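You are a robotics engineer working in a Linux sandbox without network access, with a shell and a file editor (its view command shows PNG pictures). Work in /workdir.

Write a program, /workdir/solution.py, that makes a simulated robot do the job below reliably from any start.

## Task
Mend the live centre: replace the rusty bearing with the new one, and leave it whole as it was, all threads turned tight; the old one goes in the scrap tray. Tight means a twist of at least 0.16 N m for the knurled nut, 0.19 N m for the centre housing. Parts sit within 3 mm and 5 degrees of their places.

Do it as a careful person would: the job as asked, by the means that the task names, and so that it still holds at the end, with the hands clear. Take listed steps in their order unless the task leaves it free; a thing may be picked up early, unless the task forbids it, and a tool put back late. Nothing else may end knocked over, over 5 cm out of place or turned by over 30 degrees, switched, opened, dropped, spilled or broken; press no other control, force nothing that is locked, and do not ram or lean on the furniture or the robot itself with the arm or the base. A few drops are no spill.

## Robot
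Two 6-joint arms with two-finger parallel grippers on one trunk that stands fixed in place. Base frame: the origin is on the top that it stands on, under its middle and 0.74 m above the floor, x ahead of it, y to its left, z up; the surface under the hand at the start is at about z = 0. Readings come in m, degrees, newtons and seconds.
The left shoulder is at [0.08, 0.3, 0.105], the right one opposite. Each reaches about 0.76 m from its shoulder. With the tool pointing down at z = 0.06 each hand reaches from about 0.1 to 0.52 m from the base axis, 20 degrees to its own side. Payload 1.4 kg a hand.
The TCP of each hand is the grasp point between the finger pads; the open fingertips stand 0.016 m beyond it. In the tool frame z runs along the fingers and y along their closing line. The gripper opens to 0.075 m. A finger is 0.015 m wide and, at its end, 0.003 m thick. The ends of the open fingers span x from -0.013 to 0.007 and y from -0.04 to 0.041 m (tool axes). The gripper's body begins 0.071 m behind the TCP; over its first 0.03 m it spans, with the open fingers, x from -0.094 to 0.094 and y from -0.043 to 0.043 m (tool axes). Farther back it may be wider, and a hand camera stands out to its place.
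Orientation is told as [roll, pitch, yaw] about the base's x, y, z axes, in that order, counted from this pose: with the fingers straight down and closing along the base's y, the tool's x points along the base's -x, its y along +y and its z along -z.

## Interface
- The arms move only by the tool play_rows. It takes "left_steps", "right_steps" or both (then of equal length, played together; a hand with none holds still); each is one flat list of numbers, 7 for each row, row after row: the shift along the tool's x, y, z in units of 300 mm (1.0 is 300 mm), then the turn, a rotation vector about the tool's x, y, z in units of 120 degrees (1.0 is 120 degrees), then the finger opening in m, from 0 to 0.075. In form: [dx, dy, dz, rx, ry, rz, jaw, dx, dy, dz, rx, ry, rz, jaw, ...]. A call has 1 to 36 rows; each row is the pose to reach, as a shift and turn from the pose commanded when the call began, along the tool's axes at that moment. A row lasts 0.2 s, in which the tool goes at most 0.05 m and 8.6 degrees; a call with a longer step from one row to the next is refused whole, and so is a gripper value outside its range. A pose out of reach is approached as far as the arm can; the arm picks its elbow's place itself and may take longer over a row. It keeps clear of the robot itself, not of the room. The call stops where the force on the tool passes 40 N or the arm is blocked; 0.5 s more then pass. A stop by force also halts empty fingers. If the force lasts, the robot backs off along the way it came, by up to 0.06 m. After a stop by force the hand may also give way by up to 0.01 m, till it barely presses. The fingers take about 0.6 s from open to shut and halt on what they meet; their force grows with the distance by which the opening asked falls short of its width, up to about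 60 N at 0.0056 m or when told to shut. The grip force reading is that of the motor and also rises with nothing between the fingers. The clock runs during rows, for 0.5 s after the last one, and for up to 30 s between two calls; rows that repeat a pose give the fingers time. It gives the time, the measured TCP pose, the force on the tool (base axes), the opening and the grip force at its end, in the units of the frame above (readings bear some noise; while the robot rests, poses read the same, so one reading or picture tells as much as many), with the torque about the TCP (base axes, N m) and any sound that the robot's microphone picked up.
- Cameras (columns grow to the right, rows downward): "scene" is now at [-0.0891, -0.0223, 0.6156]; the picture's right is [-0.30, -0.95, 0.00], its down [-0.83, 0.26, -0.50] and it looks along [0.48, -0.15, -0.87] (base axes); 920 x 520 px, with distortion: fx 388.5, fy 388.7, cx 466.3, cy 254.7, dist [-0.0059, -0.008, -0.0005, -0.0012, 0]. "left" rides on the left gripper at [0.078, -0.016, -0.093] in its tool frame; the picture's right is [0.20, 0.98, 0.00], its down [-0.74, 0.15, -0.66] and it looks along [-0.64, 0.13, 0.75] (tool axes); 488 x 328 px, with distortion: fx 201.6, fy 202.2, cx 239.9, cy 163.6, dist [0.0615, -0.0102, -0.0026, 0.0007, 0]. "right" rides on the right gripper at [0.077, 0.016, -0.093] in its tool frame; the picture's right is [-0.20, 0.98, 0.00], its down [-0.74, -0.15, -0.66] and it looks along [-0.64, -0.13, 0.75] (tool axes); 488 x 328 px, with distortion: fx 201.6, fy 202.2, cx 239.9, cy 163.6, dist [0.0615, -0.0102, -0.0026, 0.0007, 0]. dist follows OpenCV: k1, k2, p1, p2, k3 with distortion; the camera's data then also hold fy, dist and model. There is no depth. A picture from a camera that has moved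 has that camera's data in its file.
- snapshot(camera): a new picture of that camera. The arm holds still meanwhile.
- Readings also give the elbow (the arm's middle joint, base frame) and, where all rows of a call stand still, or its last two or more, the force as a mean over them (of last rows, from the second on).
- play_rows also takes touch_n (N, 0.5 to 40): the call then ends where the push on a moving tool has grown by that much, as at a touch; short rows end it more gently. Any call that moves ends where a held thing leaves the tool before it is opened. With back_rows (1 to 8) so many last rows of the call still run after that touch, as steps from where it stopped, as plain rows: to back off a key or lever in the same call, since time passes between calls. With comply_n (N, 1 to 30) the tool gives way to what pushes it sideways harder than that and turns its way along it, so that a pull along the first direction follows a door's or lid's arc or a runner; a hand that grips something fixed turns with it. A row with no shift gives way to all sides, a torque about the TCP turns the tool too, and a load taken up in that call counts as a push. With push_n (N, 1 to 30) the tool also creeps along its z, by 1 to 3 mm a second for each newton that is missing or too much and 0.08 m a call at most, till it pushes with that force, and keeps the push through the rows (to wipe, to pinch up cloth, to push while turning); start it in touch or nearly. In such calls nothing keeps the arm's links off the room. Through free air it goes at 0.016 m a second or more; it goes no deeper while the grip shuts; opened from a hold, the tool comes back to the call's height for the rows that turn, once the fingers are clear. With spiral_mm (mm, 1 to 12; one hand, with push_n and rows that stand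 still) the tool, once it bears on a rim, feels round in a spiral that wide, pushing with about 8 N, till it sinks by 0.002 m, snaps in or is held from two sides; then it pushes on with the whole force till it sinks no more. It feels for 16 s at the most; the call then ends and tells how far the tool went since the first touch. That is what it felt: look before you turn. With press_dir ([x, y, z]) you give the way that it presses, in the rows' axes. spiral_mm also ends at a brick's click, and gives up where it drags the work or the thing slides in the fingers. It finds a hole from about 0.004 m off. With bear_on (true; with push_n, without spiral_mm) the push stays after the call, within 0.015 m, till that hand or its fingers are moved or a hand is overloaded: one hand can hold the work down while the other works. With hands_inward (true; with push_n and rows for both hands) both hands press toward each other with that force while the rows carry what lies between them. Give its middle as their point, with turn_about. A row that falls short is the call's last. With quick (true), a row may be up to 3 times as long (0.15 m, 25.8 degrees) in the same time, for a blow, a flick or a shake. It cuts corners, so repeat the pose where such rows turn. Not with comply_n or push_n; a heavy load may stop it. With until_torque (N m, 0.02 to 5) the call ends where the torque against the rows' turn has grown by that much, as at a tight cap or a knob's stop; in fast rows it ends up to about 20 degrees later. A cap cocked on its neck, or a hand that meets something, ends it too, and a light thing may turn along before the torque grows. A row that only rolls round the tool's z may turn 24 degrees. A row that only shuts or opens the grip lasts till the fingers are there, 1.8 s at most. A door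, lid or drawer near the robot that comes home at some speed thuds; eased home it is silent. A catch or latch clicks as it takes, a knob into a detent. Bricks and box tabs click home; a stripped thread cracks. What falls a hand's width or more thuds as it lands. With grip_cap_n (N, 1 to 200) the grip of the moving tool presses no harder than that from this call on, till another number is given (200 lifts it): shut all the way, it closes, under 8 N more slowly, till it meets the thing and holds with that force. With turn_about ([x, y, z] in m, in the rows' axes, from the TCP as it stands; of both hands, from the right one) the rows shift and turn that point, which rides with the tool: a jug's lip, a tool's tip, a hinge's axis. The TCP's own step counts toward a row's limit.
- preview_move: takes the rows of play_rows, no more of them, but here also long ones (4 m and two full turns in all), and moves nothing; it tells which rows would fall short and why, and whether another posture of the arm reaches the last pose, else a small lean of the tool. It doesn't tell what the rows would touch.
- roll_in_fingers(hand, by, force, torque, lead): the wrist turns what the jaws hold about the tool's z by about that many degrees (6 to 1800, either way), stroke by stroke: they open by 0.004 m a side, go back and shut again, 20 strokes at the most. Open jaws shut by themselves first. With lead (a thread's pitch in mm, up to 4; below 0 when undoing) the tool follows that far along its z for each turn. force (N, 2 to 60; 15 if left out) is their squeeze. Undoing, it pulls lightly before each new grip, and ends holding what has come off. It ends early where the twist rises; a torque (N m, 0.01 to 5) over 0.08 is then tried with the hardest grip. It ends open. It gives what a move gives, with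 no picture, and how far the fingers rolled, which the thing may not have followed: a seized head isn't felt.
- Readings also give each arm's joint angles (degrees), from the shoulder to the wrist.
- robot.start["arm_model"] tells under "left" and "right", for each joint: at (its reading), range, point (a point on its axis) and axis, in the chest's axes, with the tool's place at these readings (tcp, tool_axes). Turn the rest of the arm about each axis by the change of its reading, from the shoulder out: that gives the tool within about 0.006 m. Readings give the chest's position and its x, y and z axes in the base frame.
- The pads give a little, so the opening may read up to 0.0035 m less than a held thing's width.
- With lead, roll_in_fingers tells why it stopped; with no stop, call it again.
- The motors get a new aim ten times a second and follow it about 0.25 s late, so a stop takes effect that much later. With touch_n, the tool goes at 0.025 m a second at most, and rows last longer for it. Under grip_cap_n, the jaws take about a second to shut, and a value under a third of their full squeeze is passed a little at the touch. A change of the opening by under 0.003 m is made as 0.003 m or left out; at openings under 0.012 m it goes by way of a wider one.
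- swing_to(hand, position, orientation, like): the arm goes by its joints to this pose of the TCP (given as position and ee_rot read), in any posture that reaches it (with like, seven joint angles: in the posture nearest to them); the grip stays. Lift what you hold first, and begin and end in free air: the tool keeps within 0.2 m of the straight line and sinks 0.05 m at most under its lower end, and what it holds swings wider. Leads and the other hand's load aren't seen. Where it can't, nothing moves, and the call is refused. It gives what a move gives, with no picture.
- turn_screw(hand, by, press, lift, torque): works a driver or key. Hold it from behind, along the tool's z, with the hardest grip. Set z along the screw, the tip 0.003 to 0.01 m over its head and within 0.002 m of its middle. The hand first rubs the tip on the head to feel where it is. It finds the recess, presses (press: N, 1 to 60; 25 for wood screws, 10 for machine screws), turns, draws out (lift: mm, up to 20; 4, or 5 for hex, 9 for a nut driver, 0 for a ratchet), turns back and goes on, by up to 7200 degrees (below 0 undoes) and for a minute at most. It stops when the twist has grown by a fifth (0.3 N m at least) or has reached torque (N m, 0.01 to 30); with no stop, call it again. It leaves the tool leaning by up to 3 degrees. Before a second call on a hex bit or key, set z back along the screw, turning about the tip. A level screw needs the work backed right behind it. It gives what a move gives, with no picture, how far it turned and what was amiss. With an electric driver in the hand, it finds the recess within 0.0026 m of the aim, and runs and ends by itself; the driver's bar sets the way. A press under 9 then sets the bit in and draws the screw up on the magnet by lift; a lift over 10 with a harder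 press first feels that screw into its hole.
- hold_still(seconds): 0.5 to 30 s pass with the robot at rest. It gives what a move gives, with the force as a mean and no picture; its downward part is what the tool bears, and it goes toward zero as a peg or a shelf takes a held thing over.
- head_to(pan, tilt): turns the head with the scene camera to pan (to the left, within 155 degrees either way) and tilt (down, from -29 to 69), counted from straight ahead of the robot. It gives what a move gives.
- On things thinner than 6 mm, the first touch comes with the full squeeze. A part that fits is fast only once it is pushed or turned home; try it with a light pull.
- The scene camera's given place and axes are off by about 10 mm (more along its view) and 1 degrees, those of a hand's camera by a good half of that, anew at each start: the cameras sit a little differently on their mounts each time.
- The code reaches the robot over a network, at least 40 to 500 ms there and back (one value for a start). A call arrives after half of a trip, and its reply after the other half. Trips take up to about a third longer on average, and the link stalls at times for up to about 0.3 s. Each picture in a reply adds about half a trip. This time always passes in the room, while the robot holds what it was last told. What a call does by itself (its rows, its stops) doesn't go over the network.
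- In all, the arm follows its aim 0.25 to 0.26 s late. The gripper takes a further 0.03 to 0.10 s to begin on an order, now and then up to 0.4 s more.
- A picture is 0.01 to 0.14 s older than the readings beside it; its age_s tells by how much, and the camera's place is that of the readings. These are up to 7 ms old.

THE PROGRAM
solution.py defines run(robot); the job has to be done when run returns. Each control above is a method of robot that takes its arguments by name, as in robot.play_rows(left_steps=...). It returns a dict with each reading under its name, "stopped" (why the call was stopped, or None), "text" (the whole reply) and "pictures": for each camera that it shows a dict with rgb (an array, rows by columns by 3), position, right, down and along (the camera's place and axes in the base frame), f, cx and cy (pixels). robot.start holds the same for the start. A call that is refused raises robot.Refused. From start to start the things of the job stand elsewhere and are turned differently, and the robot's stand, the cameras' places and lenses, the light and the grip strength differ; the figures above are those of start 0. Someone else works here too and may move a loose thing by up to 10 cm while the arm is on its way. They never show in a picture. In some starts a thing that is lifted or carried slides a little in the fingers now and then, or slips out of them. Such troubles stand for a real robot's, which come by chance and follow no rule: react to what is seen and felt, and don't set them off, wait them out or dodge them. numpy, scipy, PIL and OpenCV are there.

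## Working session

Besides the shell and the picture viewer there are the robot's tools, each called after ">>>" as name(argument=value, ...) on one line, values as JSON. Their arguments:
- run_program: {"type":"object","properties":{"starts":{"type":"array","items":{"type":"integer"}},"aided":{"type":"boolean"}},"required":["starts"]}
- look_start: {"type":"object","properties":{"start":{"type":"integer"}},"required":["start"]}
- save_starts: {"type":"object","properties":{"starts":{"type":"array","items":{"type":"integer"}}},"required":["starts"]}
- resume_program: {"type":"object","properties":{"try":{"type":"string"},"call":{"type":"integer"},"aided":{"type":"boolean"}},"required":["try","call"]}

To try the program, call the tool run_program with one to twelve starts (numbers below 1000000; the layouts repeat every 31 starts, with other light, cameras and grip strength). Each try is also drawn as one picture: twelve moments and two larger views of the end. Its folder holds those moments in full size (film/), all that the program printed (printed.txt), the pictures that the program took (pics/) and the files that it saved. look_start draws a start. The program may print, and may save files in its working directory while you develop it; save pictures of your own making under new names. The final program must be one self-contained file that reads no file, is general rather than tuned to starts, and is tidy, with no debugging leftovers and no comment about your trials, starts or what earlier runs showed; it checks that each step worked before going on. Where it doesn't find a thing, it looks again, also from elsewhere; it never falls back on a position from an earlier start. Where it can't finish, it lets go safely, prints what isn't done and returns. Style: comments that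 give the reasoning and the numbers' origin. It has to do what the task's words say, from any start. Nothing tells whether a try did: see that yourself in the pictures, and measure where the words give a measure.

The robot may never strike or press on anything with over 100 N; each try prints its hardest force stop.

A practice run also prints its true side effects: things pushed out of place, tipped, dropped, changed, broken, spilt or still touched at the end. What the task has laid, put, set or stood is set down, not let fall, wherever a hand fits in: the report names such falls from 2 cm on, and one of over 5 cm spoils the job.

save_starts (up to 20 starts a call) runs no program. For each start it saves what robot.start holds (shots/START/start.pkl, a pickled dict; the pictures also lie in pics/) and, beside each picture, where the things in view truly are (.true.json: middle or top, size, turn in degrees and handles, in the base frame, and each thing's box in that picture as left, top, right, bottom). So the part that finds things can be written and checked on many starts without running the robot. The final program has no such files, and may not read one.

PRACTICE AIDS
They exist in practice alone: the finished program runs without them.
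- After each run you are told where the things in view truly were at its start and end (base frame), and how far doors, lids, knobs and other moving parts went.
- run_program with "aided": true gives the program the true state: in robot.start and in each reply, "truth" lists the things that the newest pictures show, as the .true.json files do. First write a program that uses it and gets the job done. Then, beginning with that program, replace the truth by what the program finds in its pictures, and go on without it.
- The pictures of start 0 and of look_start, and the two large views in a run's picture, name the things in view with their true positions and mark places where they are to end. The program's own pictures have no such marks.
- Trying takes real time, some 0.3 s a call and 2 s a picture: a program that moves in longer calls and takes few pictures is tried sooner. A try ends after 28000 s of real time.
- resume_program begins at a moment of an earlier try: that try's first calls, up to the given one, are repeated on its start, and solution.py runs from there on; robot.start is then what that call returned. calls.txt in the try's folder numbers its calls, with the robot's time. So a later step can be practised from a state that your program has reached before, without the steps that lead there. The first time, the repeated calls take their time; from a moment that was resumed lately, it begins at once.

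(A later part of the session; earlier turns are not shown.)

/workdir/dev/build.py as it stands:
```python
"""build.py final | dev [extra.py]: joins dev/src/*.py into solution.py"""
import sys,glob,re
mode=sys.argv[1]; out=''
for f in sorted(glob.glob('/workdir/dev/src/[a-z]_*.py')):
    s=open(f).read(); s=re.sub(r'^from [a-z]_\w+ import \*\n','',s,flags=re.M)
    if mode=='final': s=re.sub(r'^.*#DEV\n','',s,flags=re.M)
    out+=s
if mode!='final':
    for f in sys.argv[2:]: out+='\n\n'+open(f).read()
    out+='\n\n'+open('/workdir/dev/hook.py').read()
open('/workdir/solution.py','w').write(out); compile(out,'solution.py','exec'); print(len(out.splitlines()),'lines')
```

```bash
cd /workdir; cat dev/src/a_geometry.py dev/src/b_arm.py
```

```text
"""Mend the live centre: strip it down to the rusty bearing, swap that, and build it up again.

The head camera lays out the table.  One arm does the job, steered by its hand camera: each look
at the fixture corrects the arm's joint offsets, and each loose part is looked at before it is
taken.  Lengths are in m, angles in degrees, unless a comment says otherwise.  A "pose" is
[x, y, z, yaw, tilt] of the TCP; a positive tilt leans the fingers away from the hand camera.
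"""
from dataclasses import dataclass

import cv2
import numpy as np
from scipy.spatial.transform import Rotation

UP = np.array([0.0, 0.0, 1.0])
TOOL_DOWN = np.diag([-1.0, 1.0, -1.0])      # the tool's axes where ee_rot reads zero
RANDOM = np.random.default_rng(0)


class Trouble(Exception):
    """A step did not work out."""


class Missed(Trouble):
    """The fingers shut on less than the part."""


# ---------------------------------------------------------------- geometry

def sind(a):
    return np.sin(np.radians(a))


def cosd(a):
    return np.cos(np.radians(a))


def atand(y, x):
    return np.degrees(np.arctan2(y, x))


def wrap(a):
    return (a + 180) % 360 - 180


def norm(v):
    return np.linalg.norm(v, axis=-1)


def stack(*columns):
    return np.stack(np.broadcast_arrays(*columns), -1).astype(float)


def lattice(*axes):
    """All combinations of the given values, one to a row."""
    return stack(*np.meshgrid(*axes, indexing="ij")).reshape(-1, len(axes))


def about(axis, angle):
    """Rotation matrices about x (0), y (1) or z (2)."""
    i, j = (axis + 1) % 3, (axis + 2) % 3
    R = np.zeros(np.shape(angle) + (3, 3))
    R[..., axis, axis] = 1
    R[..., i, i] = R[..., j, j] = cosd(angle)
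    R[..., j, i] = sind(angle)
    R[..., i, j] = -sind(angle)
    return R


def frame(p, R=np.eye(3)):
    M = np.zeros(np.broadcast_shapes(np.shape(p)[:-1], R.shape[:-2]) + (4, 4))
    M[..., :3, :3], M[..., :3, 3], M[..., 3, 3] = R, p, 1
    return M


def inverse(M):
    return np.linalg.inv(M)


def apply(M, points):
    return points @ np.swapaxes(M[..., :3, :3], -1, -2) + M[..., None, :3, 3]


def nudge(x):
    """The frame of a shift and a rotation vector (radians)."""
    return frame(x[..., :3], Rotation.from_rotvec(x[..., 3:]).as_matrix())


def nudge_of(M):
    return np.concatenate([M[..., :3, 3], Rotation.from_matrix(M[..., :3, :3]).as_rotvec()], -1)


def tool_frame(pose):
    return frame(pose[..., :3], about(2, pose[..., 3]) @ about(1, -pose[..., 4]) @ TOOL_DOWN)


def pose_of(M):
    return np.r_[M[:3, 3], atand(-M[0, 1], M[1, 1]), atand(-M[2, 0], -M[2, 2])]


def moved(pose, by=(0, 0, 0), yaw=0):
    return pose + np.r_[by, yaw, 0]


class Chain:
    """Closed-form kinematics of one arm, from robot.start["arm_model"].

    Joints 2 to 4 bend in the upright plane that joint 1 turns; 5 and 6 cross in the wrist.
    The left arm's angles are mirrored so that one set of formulas serves both.
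    """
    REAL = [0, 1, 3, 4, 5, 6]               # the third of the seven readings is no joint
    MIDDLE = np.array([0, 0, 0, 0, 90, 0])

    def __init__(self, model, chest):
        points = np.array(model["point"])[self.REAL] + chest
        axes = np.array(model["axis"])[self.REAL]
        self.sign = np.where([1, 0, 0, 0, 1, 1], axes[0, 2], 1)
        self.limits = np.sort(self.mirror(np.array(model["range"])[self.REAL].T), 0)
        wrist = points[5] + axes[5] * ((points[4] - points[5]) @ axes[5])
        self.base = np.r_[points[0, :2], points[1, 2]]
        self.out = norm(points[1] - self.base)
        self.links = norm(np.diff([*points[1:4], wrist], axis=0))
        at = self.mirror(np.array(model["at"])[self.REAL])
        forearm = points[3] - points[2]
        self.crook = at[1] + at[2] - atand(norm(forearm[:2]), forearm[2])
        self.hand = np.array(model["tool_axes"]) @ (np.array(model["tcp"]) + chest - wrist)

    def mirror(self, q):
        return (q - self.MIDDLE) * self.sign + self.MIDDLE

    def skeleton(self, q):
        """Shoulder, elbow, end of the forearm and wrist."""
        lean = np.cumsum(q[..., 1:4], -1) - [0, self.crook, 0]
        sums = np.triu(np.ones((4, 4)))[1:] * self.links[:, None]
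        r = self.out + sind(lean) @ sums
        return self.base + stack(r * cosd(q[..., :1]), r * sind(q[..., :1]), cosd(lean) @ sums)

    def forward(self, q):
        R = (about(2, q[..., 0]) @ about(1, q[..., 1:4].sum(-1) - 180) @ about(0, 90 - q[..., 4])
             @ about(2, -q[..., 5]) @ TOOL_DOWN)
        return frame(self.skeleton(q)[..., 3, :] + R @ self.hand, R)

    def joints(self, M):
        """The elbow-up angles for these tool frames; a stretched arm where they are too far."""
        upper, fore, last = self.links
        wrist = M[..., :3, 3] - M[..., :3, :3] @ self.hand - self.base
        turn = atand(wrist[..., 1], wrist[..., 0])
        R = about(2, -turn) @ M[..., :3, :3] @ TOOL_DOWN
        lean = 180 + atand(R[..., 0, 2], R[..., 2, 2])
        r = norm(wrist[..., :2]) - self.out - last * sind(lean)
        z = wrist[..., 2] - last * cosd(lean)
        bend = np.degrees(np.arccos(np.clip((r * r + z * z - upper ** 2 - fore ** 2) / (2 * upper * fore), -1, 1)))
        shoulder = atand(r, z) - atand(fore * sind(bend), upper + fore * cosd(bend))
        return stack(turn, shoulder, bend + self.crook, lean - shoulder - bend - self.crook,
                     90 + np.degrees(np.arcsin(R[..., 1, 2])), -atand(R[..., 1, 0], R[..., 1, 1]))
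from a_geometry import *


# ---------------------------------------------------------------- one arm

class Arm:
    """Moves one arm along poses, making up for its soft joints.

    The tool truly is where it would be with `error` added to the model: six joint offsets, a shift
    of the base and two tilts of it.  Each look at the fixture improves that estimate, as in a
    Kalman filter with the mean `steady` and the covariance `doubt`.
    """
    # A joint gives way by its torque over STIFFNESS (N m / rad), and friction leaves it short of
    # its aim by SHORTFALL (going up, going down).  Both are ratios of aims to readings.
    STIFFNESS = np.array([80, 80, 80, 10, 10, 10.0])
    SHORTFALL = np.array([[0.55, 1.1, 0.9, 1.25, 1.0, 1.05], [-0.55, -1.3, -1.0, -1.15, -1.0, -1.05]])
    PLAY = np.array([0.27, 0.07, 0.03, 0.13, 0.15, 0.15])   # a link trails its motor so far, by the hand camera
    # The usual error and its spread: "2 to 6 degrees" in all, most of it in the light wrist.
    USUAL = np.array([0, 0.4, 0.4, 0, -0.6, 0, 0, 0, 0, -0.2, -0.8])
    SPREAD = np.array([0.6, 0.7, 0.7, 2.6, 1.4, 3.2, 0.03, 0.03, 0.03, 0.35, 0.35])
    DRIFT = np.array([0.15, 0.2, 0.2, 0.35, 0.3, 0.5, 0.0003, 0.0003, 0.0003, 0.02, 0.02])    # from look to look
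    SHY = np.array([[1.0], [-1.0]])         # an aim right at a joint's end counts as out of reach

    def __init__(self, robot, side):
        self.robot, self.side = robot, side
        self.chain = Chain(robot.start["arm_model"][side], np.array(robot.start["chest position"]))
        self.base = self.chain.base[:2]
        self.error, self.steady, self.doubt, self.calibrated = self.USUAL, self.USUAL, np.diag(self.SPREAD ** 2), False
        self.trust_middle()
        self.shortfall = self.SHORTFALL.copy()
        self.berth, self.barred = 0.0, []   # more room to its own body, and the poses that taught it
        self.whim = 0.0                     # the yaw it prefers, counted from its own line
        self.load = 0.0                     # weight in the fingers, N
        self.held = self.grasp = None       # the part in the fingers, and its frame in the tool's
        self.taken = self.pinch = None      # that frame as it was taken; the opening when it was last seen
        self.at_shaft = False               # what it holds is round the shaft or right over it
        self.camera = self.told_camera = None   # the camera's frame in the tool's: true, and as told
        self.table = None                   # the table's colour in that camera
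        self.aim, self.adrift = None, True  # the commanded joint angles; whether they are only a guess
        self.read(robot.start)
        self.jaw = min(self.opening, 0.075)

    def read(self, reply):
        def reading(name):
            return np.array(reply[f"{self.side}_{name}"], float)
        R = Rotation.from_euler("xyz", reading("ee_rot"), degrees=True).as_matrix() @ TOOL_DOWN
        # The angles and the pose are rounded separately, so their mean is finer than either.
        self.take_in((self.chain.mirror(reading("joint angles")[Chain.REAL]) + self.chain.joints(frame(reading("position"), R))) / 2)
        self.opening, self.stopped = float(reading("opening")), reply.get("stopped") or ""

    def take_in(self, motors):
        self.q = motors if self.aim is None else motors - self.PLAY * np.tanh((self.aim - motors) / 0.4)

    def footing(self, error):
        foot = frame(np.r_[self.base, 0])
        return foot @ frame(error[..., 6:9], about(0, error[..., 9]) @ about(1, error[..., 10])) @ inverse(foot)

    def placed(self, readings, error):
        """The tool's true frames at these readings."""
        return self.footing(error) @ self.chain.forward(readings + error[..., :6])

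    def trust_middle(self):
        """In the middle of its reach the hand is only "some millimetres" off, so the errors cancel there."""
        middle = np.r_[self.base + [0.34, 0], 0.12, 0, 0]
        steps = np.r_[np.zeros((1, 11)), np.diag(0.01 * self.SPREAD)]
        off = self.placed(self.chain.joints(tool_frame(middle)), self.steady + steps)[:, :3, 3] - middle[:3]
        slopes = (off[1:] - off[0]).T / (0.01 * self.SPREAD)
        gain = self.doubt @ slopes.T @ np.linalg.inv(slopes @ self.doubt @ slopes.T + 0.003 ** 2 * np.eye(3))
        self.error = self.steady = self.steady + gain @ ([-0.001, 0, 0.002] - off[0])
        self.doubt = self.doubt - gain @ slopes @ self.doubt

    def learn(self, error, before, after):
        """Takes in the error that a look gave, with its covariances before and after the look."""
        gain = self.doubt @ np.linalg.inv(before)
        self.steady, self.doubt = self.steady + gain @ (error - self.steady), self.doubt - gain @ (before - after) @ gain.T
        self.error, self.calibrated = error, True

    @property
    def tool(self):
        return self.placed(self.q, self.error)

    @property
    def pose(self):
        return pose_of(self.tool)

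    def bearing_to(self, point):
        return atand(point[..., 1] - self.base[1], point[..., 0] - self.base[0])

    def joints(self, poses):
        """The readings at these poses.  Up high joint 4 runs out, and the tool leans outward as it must."""
        M = inverse(self.footing(self.error)) @ tool_frame(poses)
        for _ in range(6):
            q = self.chain.joints(M) - self.error[:6]
            excess = np.clip(q[..., 3] - self.chain.limits[1, 3] + 2.5, 0, 25)
            if excess.max() < 0.3:
                break
            M[..., :3, :3] = about(2, q[..., 0]) @ about(1, -excess) @ about(2, -q[..., 0]) @ M[..., :3, :3]
        return q

    def sag(self, q, load):
        z = self.chain.forward(q + np.r_[np.zeros((1, 6)), 0.01 * np.eye(6)])[:, 2, 3]
        return np.degrees(load * (z[1:] - z[0]) / np.radians(0.01) / self.STIFFNESS)

    def play(self, aims, jaws, **options):
        """Sends joint aims as rows; tells whether they ran to their end."""
        M = self.chain.forward(np.r_[[self.aim], aims])
        steps = nudge_of(inverse(M[:-1]) @ M[1:])
        # Quick rows may be 0.15 m and 25.8 degrees long; a row that is split comes out a little longer.
        sizes = np.maximum(norm(steps[:, :3]) / 0.12, norm(steps[:, 3:]) / np.radians(25))
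        parts = np.where(sizes < 1, 1, 1.3 * sizes + 1).astype(int)
        aims = np.vstack([np.linspace(a, b, n + 1)[1:] for a, b, n in zip([self.aim, *aims], aims, parts)])
        jaws = np.repeat(np.broadcast_to(jaws, len(parts)), parts)
        for first in range(0, len(aims), 36):
            some = slice(first, first + 36)
            rows = nudge_of(inverse(self.chain.forward(self.aim)) @ self.chain.forward(aims[some]))
            rows = np.c_[rows[:, :3] / 0.3, rows[:, 3:] / np.radians(120), jaws[some]]
            reply = self.robot.play_rows(**{self.side + "_steps": rows.ravel().tolist()}, quick=True, **options)
            done = not (reply["stopped"] or "as far as the arm can" in reply["text"])
            self.aim, self.jaw = aims[some][-1] if done else None, jaws[some][-1]
            self.read(reply)
            if not done:
                self.load *= "left the tool" not in self.stopped
                if "would meet" in reply["text"]:
                    self.balk(aims[-1])
                return False
        return True

    def balk(self, aim):
        """The robot keeps wider of its own body than was reckoned; such a pose is avoided from now on."""
        self.berth = min(self.berth + 0.003, 0.009)
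        self.barred.append(pose_of(self.placed(aim, self.error)))
        if norm(self.pose[:3] - self.barred[-1][:3]) > 0.02:     # an aim leads the hand by up to 1 cm
            raise Trouble("the arm would meet the robot's own body")

    def anchor(self):
        """Rows count from the commanded pose; this makes it known by commanding the present one."""
        self.aim = np.clip(self.q + self.sag(self.q, self.load), *self.chain.limits + self.SHY)
        M, like = self.chain.forward(self.aim), np.zeros(7)
        like[Chain.REAL] = self.chain.mirror(self.aim)
        angles = Rotation.from_matrix(M[:3, :3] @ TOOL_DOWN).as_euler("xyz", degrees=True)
        try:
            self.read(self.robot.swing_to(hand=self.side, position=M[:3, 3].tolist(),
                                          orientation=angles.tolist(), like=like.tolist()))
            self.adrift = False
        except self.robot.Refused:          # too near its own body: right to a degree until the next move
            self.adrift = True

    def follow(self, poses, **options):
        return self.steer(self.joints(np.array(poses)), **options)

    def steer(self, goals, jaw=None, rest=0, load=None, learn=0.0, **options):
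        """One row to a set of angles, and `rest` more at the last; each joint is led by its shortfall."""
        def band(q, weight):                # friction grows with the load on shoulder and elbow
            return self.shortfall + np.outer([0.4, -0.4], np.abs(self.sag(q, weight)) * [0, 1, 1, 0, 0, 0])
        if self.aim is None or self.adrift:
            self.anchor()
        load = self.load if load is None else load
        lead = np.clip(self.aim - self.q - self.sag(self.q, self.load), *band(self.q, self.load)[::-1])
        last, way, aims = self.q.copy(), np.zeros(6), []
        for q in goals:
            going = np.abs(q - last) > 0.06
            way[going], last[going] = np.sign(q - last)[going], q[going]
            up, down = band(q, load)
            aims.append(q + np.select([way > 0, way < 0], [up, down], lead) + self.sag(q, load))
        self.load = load
        aims = np.clip(aims, *self.chain.limits + self.SHY)
        # The fingers move in rows of their own, which last until they are there.
        rows = [(self.aim, self.jaw)]
        for aim, opening in zip(aims, np.broadcast_to(self.jaw if jaw is None else jaw, len(aims))):
            rows += [(rows[-1][0], opening)] * int(abs(opening - rows[-1][1]) > 1e-4) + [(aim, opening)]
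        done = self.play(*map(np.array, zip(*rows[1:], *rows[-1:] * rest)), **options)
        if done and learn:
            for j in np.flatnonzero(way):
                self.shortfall[int(way[j] < 0), j] += learn * np.clip(goals[-1, j] - self.q[j], -0.8, 0.8)
            self.shortfall = np.clip(self.shortfall, self.SHORTFALL - 1.2, self.SHORTFALL + 1.2)
        return done

    def line(self, pose, step=0.02, **options):
        here = self.pose
        change = pose - here
        change[3] = wrap(change[3])
        n = int(max(norm(change[:3]) / step, norm(change[3:]) / 12)) + 1
        shares = np.r_[np.arange(1, n), [n - 0.25] * (n > 1), n] / n    # a short last row ends gently
        return self.follow(here + shares[:, None] * change, **options)

    def settle(self, pose, within=0.002):
        """Goes to a pose in free air; the joints stick and slip, so it may take a few goes."""
        for _ in range(3):
            if norm(self.pose[:3] - pose[:3]) > within:
                self.line(pose, rest=2, learn=0.3)

    def plumb(self, point, target, beyond):
        """Lowers a point of the tool through a target just below it, to within about 0.6 mm.

        Only the light wrist joints aim, always arriving from the same side.  Then only the shoulder
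        moves, which near its own height goes straight down, while friction holds all the others.
        """
        wrist, shoulder, usual = np.array([0, 0, 0, 1, 1, 0]), np.array([0, 1, 0, 0, 0, 0]), self.shortfall.copy()
        for tries_left in range(5, -1, -1):
            at = apply(self.placed(self.q + np.r_[np.zeros((1, 6)), 0.01 * np.eye(6)], self.error), point[None])[:, 0]
            slopes = (at[1:] - at[0]).T / 0.01
            turn = np.linalg.pinv(slopes * (wrist + shoulder)) @ (target - at[0])
            say("  plumb miss", (slopes @ (turn * wrist) * 1000)[:2], "over", round((at[0, 2] - target[2]) * 1000, 1))  #DEV
            if norm(slopes @ (turn * wrist)) < 0.0006 or not tries_left:
                break
            self.steer(self.q + wrist * (turn.clip(-2.5, 2.5) - [[1.5], [1.5], [0.4], [0]]), rest=1, learn=0.7)
        check_held(self)  #DEV
        self.steer(self.q + shoulder * (turn - beyond / slopes[2, 1]) * np.linspace(0, 1, 5)[1:, None], rest=1)
        self.shortfall = usual

    def touch_down(self, pose, beyond=0.014):
        """Lowers to a pose and on until something bears the hand; gives the height over the pose."""
        for depth in np.arange(0.005, beyond, 0.004):
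            self.line(moved(pose, -depth * UP), step=0.008, rest=1)
            over = self.pose[2] - pose[2]
            if over + depth > 0.003:        # in free air the hand ends within 2 mm of its aim
                break
        say(f"  touch: over {over*1000:.1f} depth {depth*1000:.0f} side {(self.pose-pose)[:2]*1000}")  #DEV
        return over

    def grip(self, jaw, **options):
        """Stops pushing, then moves the fingers."""
        self.follow([self.pose] * 2, jaw=[self.jaw, jaw], **options)

    def shut_on(self, part, force):
        self.grip(0.0, grip_cap_n=force)
        if not self.has(part):
            raise (Missed if self.opening < part.width else Trouble)(f"the fingers shut to {self.opening * 1000:.0f} mm, which is not its width")

    def has(self, part, slid=False):
        """The pads give by about 1 mm; a tapered part gets narrower as it slides out."""
        return self.jaw == 0 and -0.002 - slid * part.taper < self.opening + 0.001 - part.width < 0.002

    @property
    def held_at(self):
        return (self.tool @ self.grasp)[:3, 3]
```

```bash
cd /workdir; cat dev/src/c_space.py dev/src/d_vision.py
```

```text
from b_arm import *


# ---------------------------------------------------------------- keeping clear

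# Balls [x, y, z, radius] in the tool frame that cover the half-open fingers with their long heels,
# the gripper's body, the camera on its rod and the wrist (from the cameras' pictures of the hand).
# This is the right hand; the left one is its mirror image.
HAND = np.array([[x, side * y, z, r] for side in (-1, 1) for x, y, z, r in [
    (-0.002, 0.026, 0.010, 0.006), (-0.010, 0.026, -0.010, 0.015), (-0.036, 0.032, -0.038, 0.020),
    (-0.008, 0.038, -0.052, 0.020), (-0.072, 0.035, -0.056, 0.021), (-0.068, 0.016, -0.088, 0.027),
    (-0.016, 0.018, -0.080, 0.026)]]
    + [[-0.044, 0, -0.125, 0.032], [-0.044, 0, -0.170, 0.036], [0.086, 0.016, -0.103, 0.018], [0.04, 0.008, -0.112, 0.012]])
BULKY = np.flatnonzero(HAND[:, 2] < -0.05)  # the balls that must also stay off the table
ALONG_LINKS = np.maximum(0, 1 - np.abs(np.arange(0.5, 2.1, 0.25)[:, None] - np.arange(4)))
AMPLE = 0.03                                # more room than this is not sought


def block(at, half=(0, 0), radius=0.0, top=0.0, yaw=0.0, lean=0.0, bottom=-1.0):
    """An obstacle: an upright box with rounded sides, whose front (-y) may lean back."""
    return np.array([at[0], at[1], yaw, *half, radius, bottom, top, lean])


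# The robot's fixed parts, as far as preview_move keeps off them.  The mast leans back over its round
# base; a foot blocks up to its pedestal's top.
MAST = [block((0, 0), radius=0.06, top=0.05), block((-0.054, 0), (0, 0.097), 0.027, 0.8, 90, 22)]
FOOT, FOOT_TOP = (0.035, 0.100), 0.058
# Between a hand and its own arm it keeps more room.  To about 4 mm, preview_move keeps these corners of
# the camera and of the fingers (open by 0.053) out of the shapes in self_clearance.
CORNERS = np.array([[111, 12, -139], [95, 40, -121], [87, 1, -112]] + [[x, side * y, z] for side in (-1, 1) for x, y, z in [
    (15, 32, -4), (-3, 42, -4), (-30, 49, -28), (10, 47, -32), (10, 57, -60), (-2, 59, -64), (-31, 61, -60), (-89, 65, -60)]]) / 1000


def distances(points, blocks):
    """From each point (last axis but one) to each block (last axis)."""
    x, y, yaw, half_x, half_y, radius, bottom, top, lean = np.array(blocks, np.float32).T
    points = points.astype(np.float32)
    dx, dy, z = points[..., :1] - x, points[..., 1:2] - y, points[..., 2:]
    u, v = np.abs(dx * cosd(yaw) + dy * sind(yaw)) - half_x, dy * cosd(yaw) - dx * sind(yaw)
    v = np.maximum(v - half_y, z * sind(lean) - (v + half_y) * cosd(lean))
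    beside = np.hypot(np.maximum(u, 0), np.maximum(v, 0)) - radius
    return np.hypot(np.maximum(beside, 0), np.maximum(np.maximum(z - top, bottom - z), 0))


def self_clearance(arm, q):
    """The hand's room to its own foot, shoulder and upper arm."""
    corners, bones = apply(arm.chain.forward(q), CORNERS * [1, -np.sign(arm.base[1]), 1]), arm.chain.skeleton(q)
    off, upper = corners - bones[..., :1, :], bones[..., 1:2, :] - bones[..., :1, :]
    along = np.clip((off * upper).sum(-1, keepdims=True) / arm.chain.links[0] ** 2, 0, 1)
    beyond = np.abs(corners - np.r_[arm.base, 0]) - [*FOOT, 0.075]
    foot = norm(beyond.clip(min=0)) + beyond.max(-1).clip(max=0) - 0.001
    return np.minimum.reduce([foot, norm(corners - np.r_[arm.base, 0.099]) - 0.063, norm(off - along * upper) - 0.0445]).min(-1) - arm.berth


def body(arm, q):
    """The centres and radii of the balls that cover the arm and what it holds."""
    balls = HAND * [1, -np.sign(arm.base[1]), 1, 1]
    if arm.held:
        balls = np.vstack([balls, np.c_[apply(arm.grasp, arm.held.balls[:, :3]), arm.held.balls[:, 3]]])
    bones = arm.chain.skeleton(q)
    # The motor of joint 5 stands out from the wrist, square to the last link.
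    motor = bones[..., 3, :] + 0.85 * np.cross(bones[..., 3, :] - bones[..., 2, :], about(2, q[..., 0])[..., 1])
    centres = np.concatenate([apply(arm.chain.forward(q), balls[:, :3]), ALONG_LINKS @ bones, motor[..., None, :]], -2)
    return centres, np.r_[balls[:, 3], [0.04] * (len(ALONG_LINKS) + 1)]


def clearance(arm, poses, blocks, give=90):
    """The least room round the arm at each pose; -1 if out of reach or leaning by `give` to reach."""
    readings = arm.joints(poses)
    tool = arm.placed(readings, arm.error)
    q = arm.chain.joints(tool)
    centres, radii = body(arm, q)
    room = (distances(centres, blocks).min(-1) - radii).min(-1)
    over_table = (centres[..., 2] - radii)[..., BULKY].min(-1)
    able = ((readings > arm.chain.limits[0] + 1.8) & (readings < arm.chain.limits[1] - 1.8)).all(-1)
    able &= readings[..., 2] > arm.chain.crook + 15     # a straight elbow cannot place the hand
    able &= (tool * tool_frame(poses))[..., :3, 2].sum(-1) > cosd(give)
    # The robot refuses by its readings, but bumps where it truly is.
    return np.where(able, np.minimum.reduce([room, over_table, self_clearance(arm, readings), self_clearance(arm, q)]), -1)


def placing(point, in_tool, yaw, tilt):
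    """The poses that put a point of the tool frame at a point of the world."""
    R = tool_frame(stack(0, 0, 0, yaw, tilt))[..., :3, :3]
    return stack(*np.moveaxis(point - R @ in_tool, -1, 0), yaw, tilt)


def stances(arm, points, in_tool, blocks, tilts=(0,), yaws=np.arange(-110, 111, 5), give=3, tilted=0):
    """For each set of points (last axes: n by 3), the best [yaw, tilt] to visit them, and its room.

    At each point the hand may be `tilted` by so much more.
    """
    yaw, tilt = lattice(yaws, tilts).T
    absolute = arm.bearing_to(points[..., :1, :]) + yaw
    poses = placing(points[..., None, :, :], in_tool, absolute[..., None], tilt[:, None] + tilted)
    room = clearance(arm, poses, blocks, give).min(-1)
    # With room enough, an upright hand in line with the arm is the most exact.
    score = np.minimum(room, AMPLE) + 2 * np.minimum(room, 0.01) - 4e-5 * np.abs(yaw - arm.whim) - 4e-4 * np.abs(tilt - tilts[0])
    for bad in arm.barred:
        score -= 0.02 * ((norm(poses[..., :3] - bad[:3]) < 0.04) & (norm(wrap(poses[..., 3:] - bad[3:]) * [1, 2.5]) < 22)).any(-1)
    best = np.argmax(score, -1)[..., None]
    return stack(*(np.take_along_axis(np.broadcast_to(v, room.shape), best, -1)[..., 0] for v in (absolute, tilt, room)))


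def route(arm, goal, blocks, pace=1.0, keep_tilt=False):
    """Rows of poses from here to the goal by way of two corners, found by random search."""
    ahead = arm.chain.limits[:, 0].mean()

    def polar(pose):
        bearing = wrap(arm.bearing_to(pose) - ahead) + ahead
        return np.array([bearing, norm(pose[:2] - arm.base), pose[2], wrap(pose[3] - bearing), pose[4]])

    def paths(corners, n):
        knots = np.concatenate([np.broadcast_to(ends[:1], (len(corners), 1, 5)), corners,
                                np.broadcast_to(ends[1:], (len(corners), 1, 5))], 1)
        weights = np.maximum(0, 1 - np.abs(np.linspace(0, 3, 3 * n + 1)[:, None] - np.arange(4)))
        bearing, r, z, yaw, tilt = np.moveaxis(weights @ knots, -1, 0)
        poses = stack(arm.base[0] + r * cosd(bearing), arm.base[1] + r * sind(bearing), z, yaw + bearing, tilt)
        room = clearance(arm, poses, blocks, 4 if keep_tilt else 90)
        steps = np.diff(poses, axis=1)
        # A row goes 0.055 m or 16 degrees in the open, less where it is tight.
        slow = np.clip(AMPLE / np.maximum(room[:, 1:], 1e-4), 1, 2.5)
        return poses, room, np.maximum(norm(steps[..., :3]) / 0.055, norm(steps[..., 3:]) / 16) * slow

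    ends = np.array([polar(arm.pose), polar(goal)])
    best = np.linspace(*ends, 4)[1:3]
    spread = np.array([12, 0.05, 0.04, 30, 0 if keep_tilt else 8])
    tries = np.array([best] + [np.c_[ends[:, :2], np.maximum(ends[:, 2], z), ends[:, 3:]] for z in np.arange(0.06, 0.36, 0.03)])
    for scale in (1, 1.5, 0.6, 0.3, 2, 1, 0.5, 0.25):
        poses, room, rows = paths(tries, 10)
        floor = np.minimum(poses[:, 0, 2], poses[:, -1, 2])[:, None].clip(max=0.05)
        lack = np.maximum(1 - room / AMPLE, 0).clip(max=3) + 50 * np.maximum(floor - poses[..., 2], 0)
        k = np.argmin(rows.sum(1) + (3 * lack[:, 1:] ** 2 * (rows + 0.1)).sum(1))
        best, least = tries[k], min(room[k, 0], room[k, -1], AMPLE)
        if room[k].min() > least - 0.002 and (k == 0 or scale < 1) or room[k].min() > least / 2 and scale < 0.5:
            break
        tries = best + RANDOM.normal(size=(120, 2, 5)) * spread * scale
        tries[0] = best
    poses, room, rows = (v[0] for v in paths(best[None], 30))
    if room.min() < min(room[0], room[-1], 0.002) - 0.002 or room[-1] < -0.5:
        raise Trouble("there is no clear way for the arm")
    clock = np.r_[0, np.cumsum(rows + 1e-6)] / pace
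    n = int(clock[-1]) + 2
    speed = np.minimum(np.minimum(np.arange(n) + 1, n - np.arange(n) - 0.3), 2)     # eased at both ends
    return stack(*(np.interp(np.cumsum(speed) / speed.sum() * clock[-1], clock, column) for column in poses.T))
from c_space import *


# ---------------------------------------------------------------- seeing

# What an outline point expects: any change, a darker or a lighter inside, bare table outside,
# or the thing's own hue inside.
ANY, DARK, LIGHT, TABLE, HUE = 0, 1, -1, 2, 3
# A tint is the log of a colour over the table's, as lightness, red against blue, and green.
# Taken so, it is the same under every light and colour cast.
TINT_AXES = np.array([[1 / 3, 1 / 3, 1 / 3], [1, 0, -1], [-0.5, 1, -0.5]], np.float32)


def likeness(tints, tint, slack):
    return np.exp(-0.5 * (((tints - np.float32(tint)) / np.float32(slack)) ** 2).sum(-1))


class View:
    """A picture with the frame of its camera."""

    def __init__(self, picture):
        axes, _, turn = np.linalg.svd(np.array([picture[k] for k in ("right", "down", "along")], float).T)
        self.frame = frame(np.array(picture["position"], float), axes @ turn)
        self.focal = np.array([picture["f"], picture.get("fy", picture["f"])])
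        self.centre = np.array([picture["cx"], picture["cy"]])
        self.lens = picture.get("dist", [0] * 5)
        self.rgb = cv2.GaussianBlur(picture["rgb"].astype(np.float32), (0, 0), 0.6)
        self.tints = np.log(cv2.GaussianBlur(self.rgb, (0, 0), 0.6) + 8) @ TINT_AXES.T
        self.layers = np.dstack([self.tints, np.zeros_like(self.tints[..., 0])])    # fourth: is it table?
        self.open = np.ones(self.rgb.shape[:2], np.float32)                         # 0 behind the hand

    def pixels(self, points):
        """Where points of the camera's frame show."""
        depth = np.maximum(points[..., 2], 1e-3)
        x, y = points[..., 0] / depth, points[..., 1] / depth
        k1, k2, p1, p2, k3 = self.lens
        r = np.minimum(x * x + y * y, 3)
        gain = 1 + r * (k1 + r * (k2 + r * k3))
        return stack(x * gain + 2 * p1 * x * y + p2 * (r + 2 * x * x),
                     y * gain + 2 * p2 * x * y + p1 * (r + 2 * y * y)) * self.focal + self.centre

    def project(self, points):
        return self.pixels(apply(inverse(self.frame), points))

    def sample(self, image, pixels):
        flat = pixels.reshape(-1, 2).astype(np.float32)
        rows = np.resize(flat, (len(flat) // 1000 + 1, 1000, 2))    # remap wants a picture's shape
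        values = cv2.remap(image, rows, None, cv2.INTER_LINEAR, borderMode=cv2.BORDER_CONSTANT)
        return values.reshape(-1, *image.shape[2:])[:len(flat)].reshape(pixels.shape[:-1] + image.shape[2:])

    def shows(self, pixels):
        return self.sample(cv2.erode(self.open, np.ones((5, 5)), borderValue=0), pixels) > 0.5

    def hide(self, points):
        """Marks the hull of these points of the camera's frame as hidden."""
        cv2.fillConvexPoly(self.open, cv2.convexHull(self.pixels(points).clip(-4e3, 4e3).astype(np.int32)), 0)

    def learn_table(self, points, usual=None):
        """Takes the table's colour from points of which most lie on it; too few leave the usual one."""
        pixels = self.project(points)
        pixels = pixels[self.shows(pixels)][:150]
        self.table = np.median(self.sample(self.tints, pixels), 0) if len(pixels) > 15 or usual is None else usual
        self.layers[..., :3] = self.tints - self.table
        self.layers[..., 3] = likeness(self.layers[..., :3], (-0.15, -0.01, 0), (0.55, 0.10, 0.055))

    def outline(self, placed, edges):
        """The pixels of outline points and their outward normals in the picture."""
        at, along, out = (self.pixels(apply(placed, edges[:, :3] + 1e-4 * step))
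                          for step in (0, edges[:, 3:6], edges[:, 6:9]))
        normal = (along - at)[..., ::-1] * [1, -1]
        normal *= (np.sign(((out - at) * normal).sum(-1)) / (norm(normal) + 1e-12))[..., None]
        return at, normal

    def nearest_edges(self, at, normal, kind, hue, reach):
        """How many pixels along each normal the best edge lies, and how strong it is."""
        t = np.arange(-reach - 1, reach + 1.01, 0.5)
        line, beside = at[:, None] + normal[:, None] * t[:, None], (normal[:, ::-1] * [1, -1])[:, None]
        profile = sum(self.sample(self.rgb, line + k * beside) for k in (-1, 0, 1)) / 3
        slope, t, kind = profile[:, 2:] - profile[:, :-2], t[2:-2], kind[:, None]
        rise = np.select([np.abs(kind) == 1, kind == HUE], [kind * slope.mean(-1), -slope @ (hue @ TINT_AXES)], np.sqrt((slope ** 2).mean(-1)))
        before, peak, after = rise[:, :-2], rise[:, 1:-1], rise[:, 2:]
        merit = np.sqrt(np.maximum(peak, 0)) * np.exp(-(t / reach) ** 2) * (peak >= before) * (peak > after)
        best = np.arange(len(at)), merit.argmax(1)
        shift = t[best[1]] + 0.25 * (before - after)[best] / np.minimum((before - 2 * peak + after)[best], -1e-6)
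        found = (merit[best] > 0) & (peak[best] > 2.5)                  # grain stays below 2.5 grey levels
        return np.where(found, shift, 0), np.where(found, peak[best], 0)


def straight(a, b, out, n, kind, margin=0.08):
    """Outline points, as rows of place, direction, outward direction and kind."""
    a, b = np.array(a, float), np.array(b, float)
    return np.c_[a + (b - a) * np.linspace(margin, 1 - margin, n)[:, None], np.tile([*(b - a) / norm(b - a), *out, kind], (n, 1))]


def circle(radius, z, n, first=0, last=None):
    angles = np.linspace(first, first + 360 - 360 / n if last is None else last, n)
    return stack(radius * cosd(angles), radius * sind(angles), z)


def arc(radius, z, first, last, n, kind, out=(1, 0)):
    radial = circle(1, 0, n, first, last)
    return np.c_[radial * radius + z * UP, np.cross(UP, radial), radial * out[0] + UP * out[1], np.full(n, kind)]


def flanks(eye, radius, bottom, top, n, kind):
    angle = np.degrees(np.arccos(radius / max(norm(eye[:2]), radius)))
    return np.vstack([straight(e * radius + UP * bottom, e * radius + UP * top, e, n, kind)
                      for e in circle(1, 0, 2, -angle, angle)])


def box_outline(eye, half, top, bottom, n, kind):
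    """Against its ground a box shows the lower edges of its near sides and the upper of the others."""
    sides = []
    for k, out in enumerate(circle(1, 0, 4)):
        middle = out * half[k % 2] + UP * (bottom if eye @ out > half[k % 2] else top)
        along = np.cross(UP, out) * half[1 - k % 2]
        sides.append(straight(middle - along, middle + along, out, n, kind))
    return np.vstack(sides)


def unhidden(edges, eye, blocks):
    rays = edges[:, None, :3] + (eye - edges[:, None, :3]) * np.linspace(0.02, 0.6, 30)[:, None]
    return edges[distances(rays, blocks).min((1, 2)) > 0]


@dataclass
class Shape:
    """How a thing looks: its outline as seen from an eye point, and spots of a known tint."""
    outline: callable
    spots: np.ndarray = None
    tint: tuple = (0, 0, 0)
    slack: tuple = (0.5, 0.3, 0.15)
    round: bool = False

    @property
    def hue(self):
        return np.r_[0, self.tint[1:]] / max(norm(self.tint[1:]), 1e-6)

    def facing(self, placed):
        """A round thing's frame is turned so that its x points to the camera."""
        if not self.round:
            return placed
        eye = -(placed[..., None, :3, 3] @ placed[..., :3, :3])[..., 0, :]
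        return placed @ frame(np.zeros(3), about(2, atand(eye[..., 1], eye[..., 0])))


@dataclass
class Match:
    values: np.ndarray
    doubt: np.ndarray
    outline: float                          # the share of the outline that lies on an edge
    contrast: float                         # 1 if all of it parts the colours that it should
    colour: float                           # 1 if all spots have the right tint

    def __str__(self):  #DEV
        return f"[{self.merit:.2f}: o{self.outline:.2f} c{self.contrast:.2f} t{self.colour:.2f}] {np.round(self.values, 4).tolist()}"  #DEV
  #DEV
    @property
    def merit(self):
        return min(self.outline, 1.5 * self.contrast, 2 * self.colour)


def colour_score(view, shape, placed):
    if shape.spots is None:
        return np.ones(placed.shape[:-2])
    pixels = view.pixels(apply(placed, shape.spots))
    shown = view.shows(pixels)
    like = likeness(view.sample(view.layers, pixels)[..., :3], shape.tint, shape.slack)
    return (like * shown).sum(-1) / np.maximum(shown.sum(-1), len(shape.spots) / 2)


def contrast_score(view, shape, edges, placed, gap):
    at, normal = view.outline(placed, edges)
    step = view.sample(view.layers, at + gap * normal) - view.sample(view.layers, at - gap * normal)
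    kind, shown = edges[:, 9], view.shows(at)
    score = np.select([kind == TABLE, kind == ANY, kind == HUE],
                      [step[..., 3] / 0.8, norm(step[..., :3]) / 0.5, -step[..., :3] @ shape.hue / (0.55 * norm(shape.tint[1:]) + 1e-6)],
                      kind * step[..., 0] / 0.5)
    return (score.clip(-1, 1) * shown).sum(-1) / np.maximum(shown.sum(-1), len(edges) / 2)


def match(view, shape, place, guess, doubt, gap=3.0, tries=600):
    """Fits a shape to the picture; place(values) gives its frames in the camera's.

    A random search within the doubt (a covariance, or deviations) finds it to a pixel or two;
    least squares on the nearest edges, weighed against the guess, then settles it.
    """
    doubt = np.diag(np.square(doubt)) if np.ndim(doubt) == 1 else doubt
    values, trust, root = np.array(guess, float), np.linalg.inv(doubt), np.linalg.cholesky(doubt)

    def edges_at(values):
        return shape.outline(inverse(shape.facing(place(values)))[:3, 3])

    for scale, share in ((1.3, 1), (0.5, 0.8), (0.2, 0.6)):
        some = values + scale * RANDOM.normal(size=(int(tries * share ** 2), len(values))) @ root.T
        some[0] = values
        placed = shape.facing(place(some))
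        score = contrast_score(view, shape, edges_at(values), placed, max(gap * share, 1.3)) + 0.5 * colour_score(view, shape, placed)
        values = some[np.argmax(score - 0.006 * ((some - guess) @ trust * (some - guess)).sum(1))]
    for reach in (gap + 0.5, gap, 2, 1.5, 1.5):
        edges = edges_at(values)
        at, normal = view.outline(shape.facing(place(values)), edges)
        shown = view.shows(at)
        shift, strength = view.nearest_edges(at, normal, edges[:, 9], shape.hue, reach)
        # Neighbours err alike, so an outline counts as 40 points good to half a pixel.
        weight = shown * np.minimum(strength / 10, 1) / (1 + (shift / (0.25 * reach + 0.1)) ** 2) * 40 / len(edges) / 0.25
        steps = 1e-3 * np.sqrt(np.diag(doubt))
        shifted = view.pixels(apply(shape.facing(place(values + np.diag(steps))), edges[:, :3]))
        slopes = ((shifted - at) * normal).sum(-1) / steps[:, None]
        after = np.linalg.inv(slopes * weight @ slopes.T + trust)
        values = values + after @ (slopes * weight @ shift - trust @ (values - guess))
    placed, on_edge = shape.facing(place(values)), (np.abs(shift) < 0.8) & (strength > 0) & shown
    view.drawn = getattr(view, "drawn", []) + [(at[shown], on_edge[shown])]  #DEV
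    return Match(values, after, on_edge.sum() / max(shown.sum(), len(edges) / 2),
                 float(contrast_score(view, shape, edges, placed, gap)), float(colour_score(view, shape, placed)))


def standing(view):
    """place() for things that stand upright at [x, y, z, yaw]."""
    return lambda v: inverse(view.frame) @ frame(v[..., :3], about(2, v[..., 3]))


def sweep(view, shape, places, doubt, gap=2.0, keep=3):
    """The best match among many [x, y, z, yaw]; they are sifted by colour, then by outline."""
    place, edges = standing(view), shape.outline(np.array([0.2 * shape.round, 0, 0.5]))
    ground = edges[edges[:, 9] == TABLE][::3]
    ground = ground[:, :3] + (0.006 + 1.5 * doubt[0]) * ground[:, 6:9] if len(ground) else shape.spots * [2.3, 2.3, 0]

    def sift(some):
        placed = shape.facing(place(some))
        return colour_score(view, shape, placed) * view.sample(view.layers[..., 3], view.pixels(apply(placed, ground))).mean(-1)

    colour = np.concatenate([sift(some) for some in np.array_split(places, len(places) // 20000 + 1)])
    order = np.argsort(-colour)[:2000]
    places = places[order]
    score = contrast_score(view, shape, edges, shape.facing(place(places)), gap + 0.5) + colour[order]
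    matches = []
    for _ in range(keep):
        best = places[np.argmax(score)]
        matches.append(match(view, shape, place, best, doubt, gap, tries=300))
        score[norm(places[:, :2] - best[:2]) < 0.02] = -9
    return max(matches, key=lambda m: m.outline + m.contrast + 2 * m.colour)
```

```bash
cd /workdir; cat dev/src/e_things.py; python3 dev/build.py dev
```

```text
from d_vision import *


# ---------------------------------------------------------------- the things, as measured in pictures

PITCH = 0.0015                              # of both threads
SHOULDER, SHAFT_TOP = 0.114, 0.126          # between these heights the shaft is the nut's thinner thread
TIP = 0.016                                 # the fingertips stand this far beyond the TCP
PLATE, PLATE_TOP = (0.045, 0.062), 0.010
CLAMP, CLAMP_TOP = (0.026, 0.032), 0.034
TRAY, TRAY_TOP, TRAY_FLOOR = (0.065, 0.050), 0.025, 0.004
LEAFLET, LEAFLET_TOP, LEAFLET_LEAN = (0.210, 0.0755), 0.265, 29.5     # a sheet that leans back over its foot
LEAFLET_HEEL = 0.042                        # the foot goes this much farther back
BORE = 0.008
BEVEL = 0.00015                             # a ring's rounded edges show so far inside its corners


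@dataclass(eq=False)
class Part:
    """A ring of the stack.  Its frame is in the middle of its underside."""
    name: str
    radius: float
    height: float
    seat: float                             # the height of its underside when it is in place
    tint: tuple                             # of the band halfway across its top
    band: tuple = None                      # a polished ring mirrors the table but for this band of its top
    drop: float = 0                         # the band's colour goes so far down the sides
    turns: float = 0                        # of its thread
    turned: float = 0                       # how many of them are undone
    mounted: bool = True                    # on the shaft
    spot: np.ndarray = None                 # where it was last seen on the table
    shift: np.ndarray = None                # how far off the axis it seemed to be when it was on it
    sure: bool = True                       # false after a fall, until the fingers have had it again
    weight, taper = 0.0, 0.0

    @property
    def balls(self):
        return np.c_[circle(self.radius - 0.006, self.height / 2, 4), [0.007] * 4]

    @property
    def width(self):
        return 2 * self.radius

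    def fall_on_shaft(self):
        self.spot, self.mounted, self.turned, self.sure = None, True, self.turns, False

    def blocks(self, at):
        return [block(at, radius=self.radius, top=at[2] + self.height)]

    def shape(self, ground=TABLE, on_shaft=False):
        r, h = self.radius, self.height
        inner, outer = self.band or (BORE, r)
        far = 115 if on_shaft else 172      # the shaft hides the far side
        if self.band:
            edges = [arc(outer, h - self.drop, -75, 75, 12, HUE), arc(outer, h, 95, far, 6, HUE), arc(outer, h, -far, -95, 6, HUE)]
            if inner > BORE + 0.001 or not on_shaft:
                edges.append(arc(inner, h, -75, 75, 7, HUE, (-1, 0)))
            if not on_shaft:
                edges.append(arc(inner, h - self.drop, 110, 250, 6, HUE, (-1, 0)))
        else:
            edges = [arc(r - BEVEL, BEVEL, -80, 80, 14, ground), arc(r - BEVEL, h - BEVEL, -70, 70, 5, ANY),
                     arc(r - BEVEL, h - BEVEL, 95, far, 7, ground), arc(r - BEVEL, h - BEVEL, -far, -95, 7, ground)]
        # A flat top may mirror the dark hand or a lamp, so its lightness says little.
        return Shape(lambda eye: np.vstack(edges), circle((inner + outer) / 2, h, 12, -far, far), self.tint, (0.95, 0.3, 0.15), round=True)


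class Housing(Part):
    weight, taper, width = 7.5, 0.008, 0.0237      # the width is the shank's, where it is held
    SHANK, BAND, BODY = 0.011, (0.051, 0.079), 0.093

    @property
    def balls(self):
        return np.array([[0, 0, z, self.radius + 0.003] for z in (0.02, 0.05, 0.08)])

    def blocks(self, at):
        return [block(at, radius=self.radius, top=at[2] + self.BODY), block(at, radius=self.SHANK, top=at[2] + self.height)]

    def shape(self, ground=TABLE, on_shaft=False):
        r, (low, high) = self.radius, self.BAND

        def outline(eye):
            return np.vstack([flanks(eye, r, low, high, 8, DARK), arc(r, low, -70, 70, 14, DARK, (0, -1)),
                              arc(r, high, -70, 70, 14, DARK, (0, 1)), arc(self.SHANK, self.height, 0, 330, 12, ANY),
                              flanks(eye, self.SHANK, self.BODY + 0.01, self.height, 8, ANY)])
        spots = np.vstack([circle(r, z, 5, -60, 60) for z in (low + 0.007, high - 0.007)])
        return Shape(outline, spots, self.tint, round=True)


def parts():
    """The housing, the rings from the top down as the leaflet shows them, and the new bearing."""
    return [Housing("centre housing", 0.0235, 0.156, 0.046, (-1.0, -0.1, -0.03), turns=3.3),
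            Part("knurled nut", 0.0147, 0.012, 0.115, (-0.8, -0.36, -0.09), turns=6.1),
            Part("green seal", 0.014, 0.008, 0.106, (-0.3, -0.47, 0.45)),
            Part("red bearing", 0.016, 0.009, 0.097, (-0.25, 0.38, -0.35), band=(0.0105, 0.0133)),
            Part("distance ring", 0.012, 0.008, 0.089, (-0.9, -0.3, -0.08)),
            Part("thrust race", 0.016, 0.012, 0.077, (-0.1, -0.3, -0.07), band=(0.0082, 0.0158), drop=0.0027),
            Part("brass spacer", 0.013, 0.014, 0.063, (-0.2, 0.8, 0.22)),
            Part("rusty bearing", 0.0175, 0.011, 0.052, (-0.8, 0.25, -0.1)),
            Part("new bearing", 0.0175, 0.011, 0.052, (-0.2, -0.82, -0.11), band=(0.0106, 0.0148), mounted=False)]


def fixture_outline(eye):
    """The dark plate and the bright top of the clamp, where the live centre does not hide them."""
    column = [block((0, 0), radius=0.026, top=0.14), block((0, 0), radius=0.013, top=0.2)]
    clamp = block((0, 0), CLAMP, 0.002, CLAMP_TOP + 0.001)
    return np.vstack([unhidden(box_outline(eye, PLATE, PLATE_TOP, 0, 16, TABLE), eye, column + [clamp]),
                      unhidden(box_outline(eye, CLAMP, CLAMP_TOP, CLAMP_TOP, 10, LIGHT), eye, column)])


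def on_leaflet(across, up):
    """A point of the leaflet's front, whose frame has its y pointing away from the reader."""
    return stack(across * LEAFLET[0], (2 * up - 1) * LEAFLET[1], up * LEAFLET_TOP)


def leaflet_outline(eye):
    edges = [straight(on_leaflet(-1, 0), on_leaflet(1, 0), (0, -1, 0), 24, TABLE, 0.02)]
    for side in (-1, 1):                    # seen from beyond its end, a side stands before the foot
        kind = LIGHT if side * eye[0] > LEAFLET[0] else TABLE
        edges.append(straight(on_leaflet(side, 0), on_leaflet(side, 0.55), (side, 0, 0), 12, kind))
    return np.vstack(edges)


def feet_outline(eye):
    """The robot's two foot plates, without the stretches that the arms hide."""
    edges = box_outline(eye, FOOT, 0.002, 0.002, 20, TABLE)
    edges = edges[(edges[:, 1] > 0.05) | (edges[:, 0] < -0.03) & (edges[:, 1] < -0.04)]
    edges[:, :2] += (0.06, -0.3)
    return np.vstack([edges, edges * [1, -1, 1, 1, -1, 1, 1, -1, 1, 1]])


def finger_points(opening, side, points):
    """Points of a finger, given in mm with y counted from its pad."""
    return (np.array(points) / 1000 + [0, opening / 2, 0]) * [1, side, 1]


def fingers_outline(opening):
    edges = []
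    for side in (-1, 1):
        tip, pad, heel, back, knee, root = finger_points(opening, side, [
            (5.1, 2.8, 16), (5.1, 0, 16), (-7.7, 0, 16), (-42.8, 1.5, -25), (5.1, 7.6, -10.9), (5.1, 21.9, -45)])
        out = np.array([0, side, 0])
        edges += [straight(tip, knee, out, 10, DARK), straight(knee, root, out, 14, DARK), straight(tip, pad, UP, 3, DARK, 0.35),
                  straight(pad, heel, -out, 4, DARK, 0.25), straight(heel, back, -out, 14, DARK)]
    return np.vstack(edges)


FINGER_HULLS = ([(5, 3, 16), (5, 0, 16), (-8, 0, 16), (5, 7.6, -11), (-43, 1.5, -25), (5, 0, -25)],
                [(5, 7.6, -11), (5, 0, -11), (-43, 1.5, -25), (6, 30, -60), (6, 0, -60), (-60, 3, -60)],
                [(-70, -40, -60), (-70, 20, -60), (10, 20, -60), (10, -40, -60), (20, 20, -100), (20, -40, -100)])
FIXTURE = Shape(fixture_outline, lattice([-0.03, 0, 0.03], [-0.052, 0.052], [PLATE_TOP]) * [0.8, 0.9, 1], (-0.7, -0.37, -0.08))
SCRAP_TRAY = Shape(lambda eye: box_outline(eye, np.subtract(TRAY, 0.0015), TRAY_TOP, 0.002, 10, TABLE),
                   lattice([-0.048, 0, 0.048], [-0.034, 0, 0.034], [0.015]), (-0.3, 0.85, -0.15), (0.5, 0.35, 0.15))
LEAFLET_FRONT = Shape(leaflet_outline, on_leaflet(*lattice(np.linspace(-0.93, 0.93, 8), [0.03, 0.3, 0.65]).T), (0.35, -0.2, -0.05), (0.35, 0.13, 0.08))
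1896 lines
```

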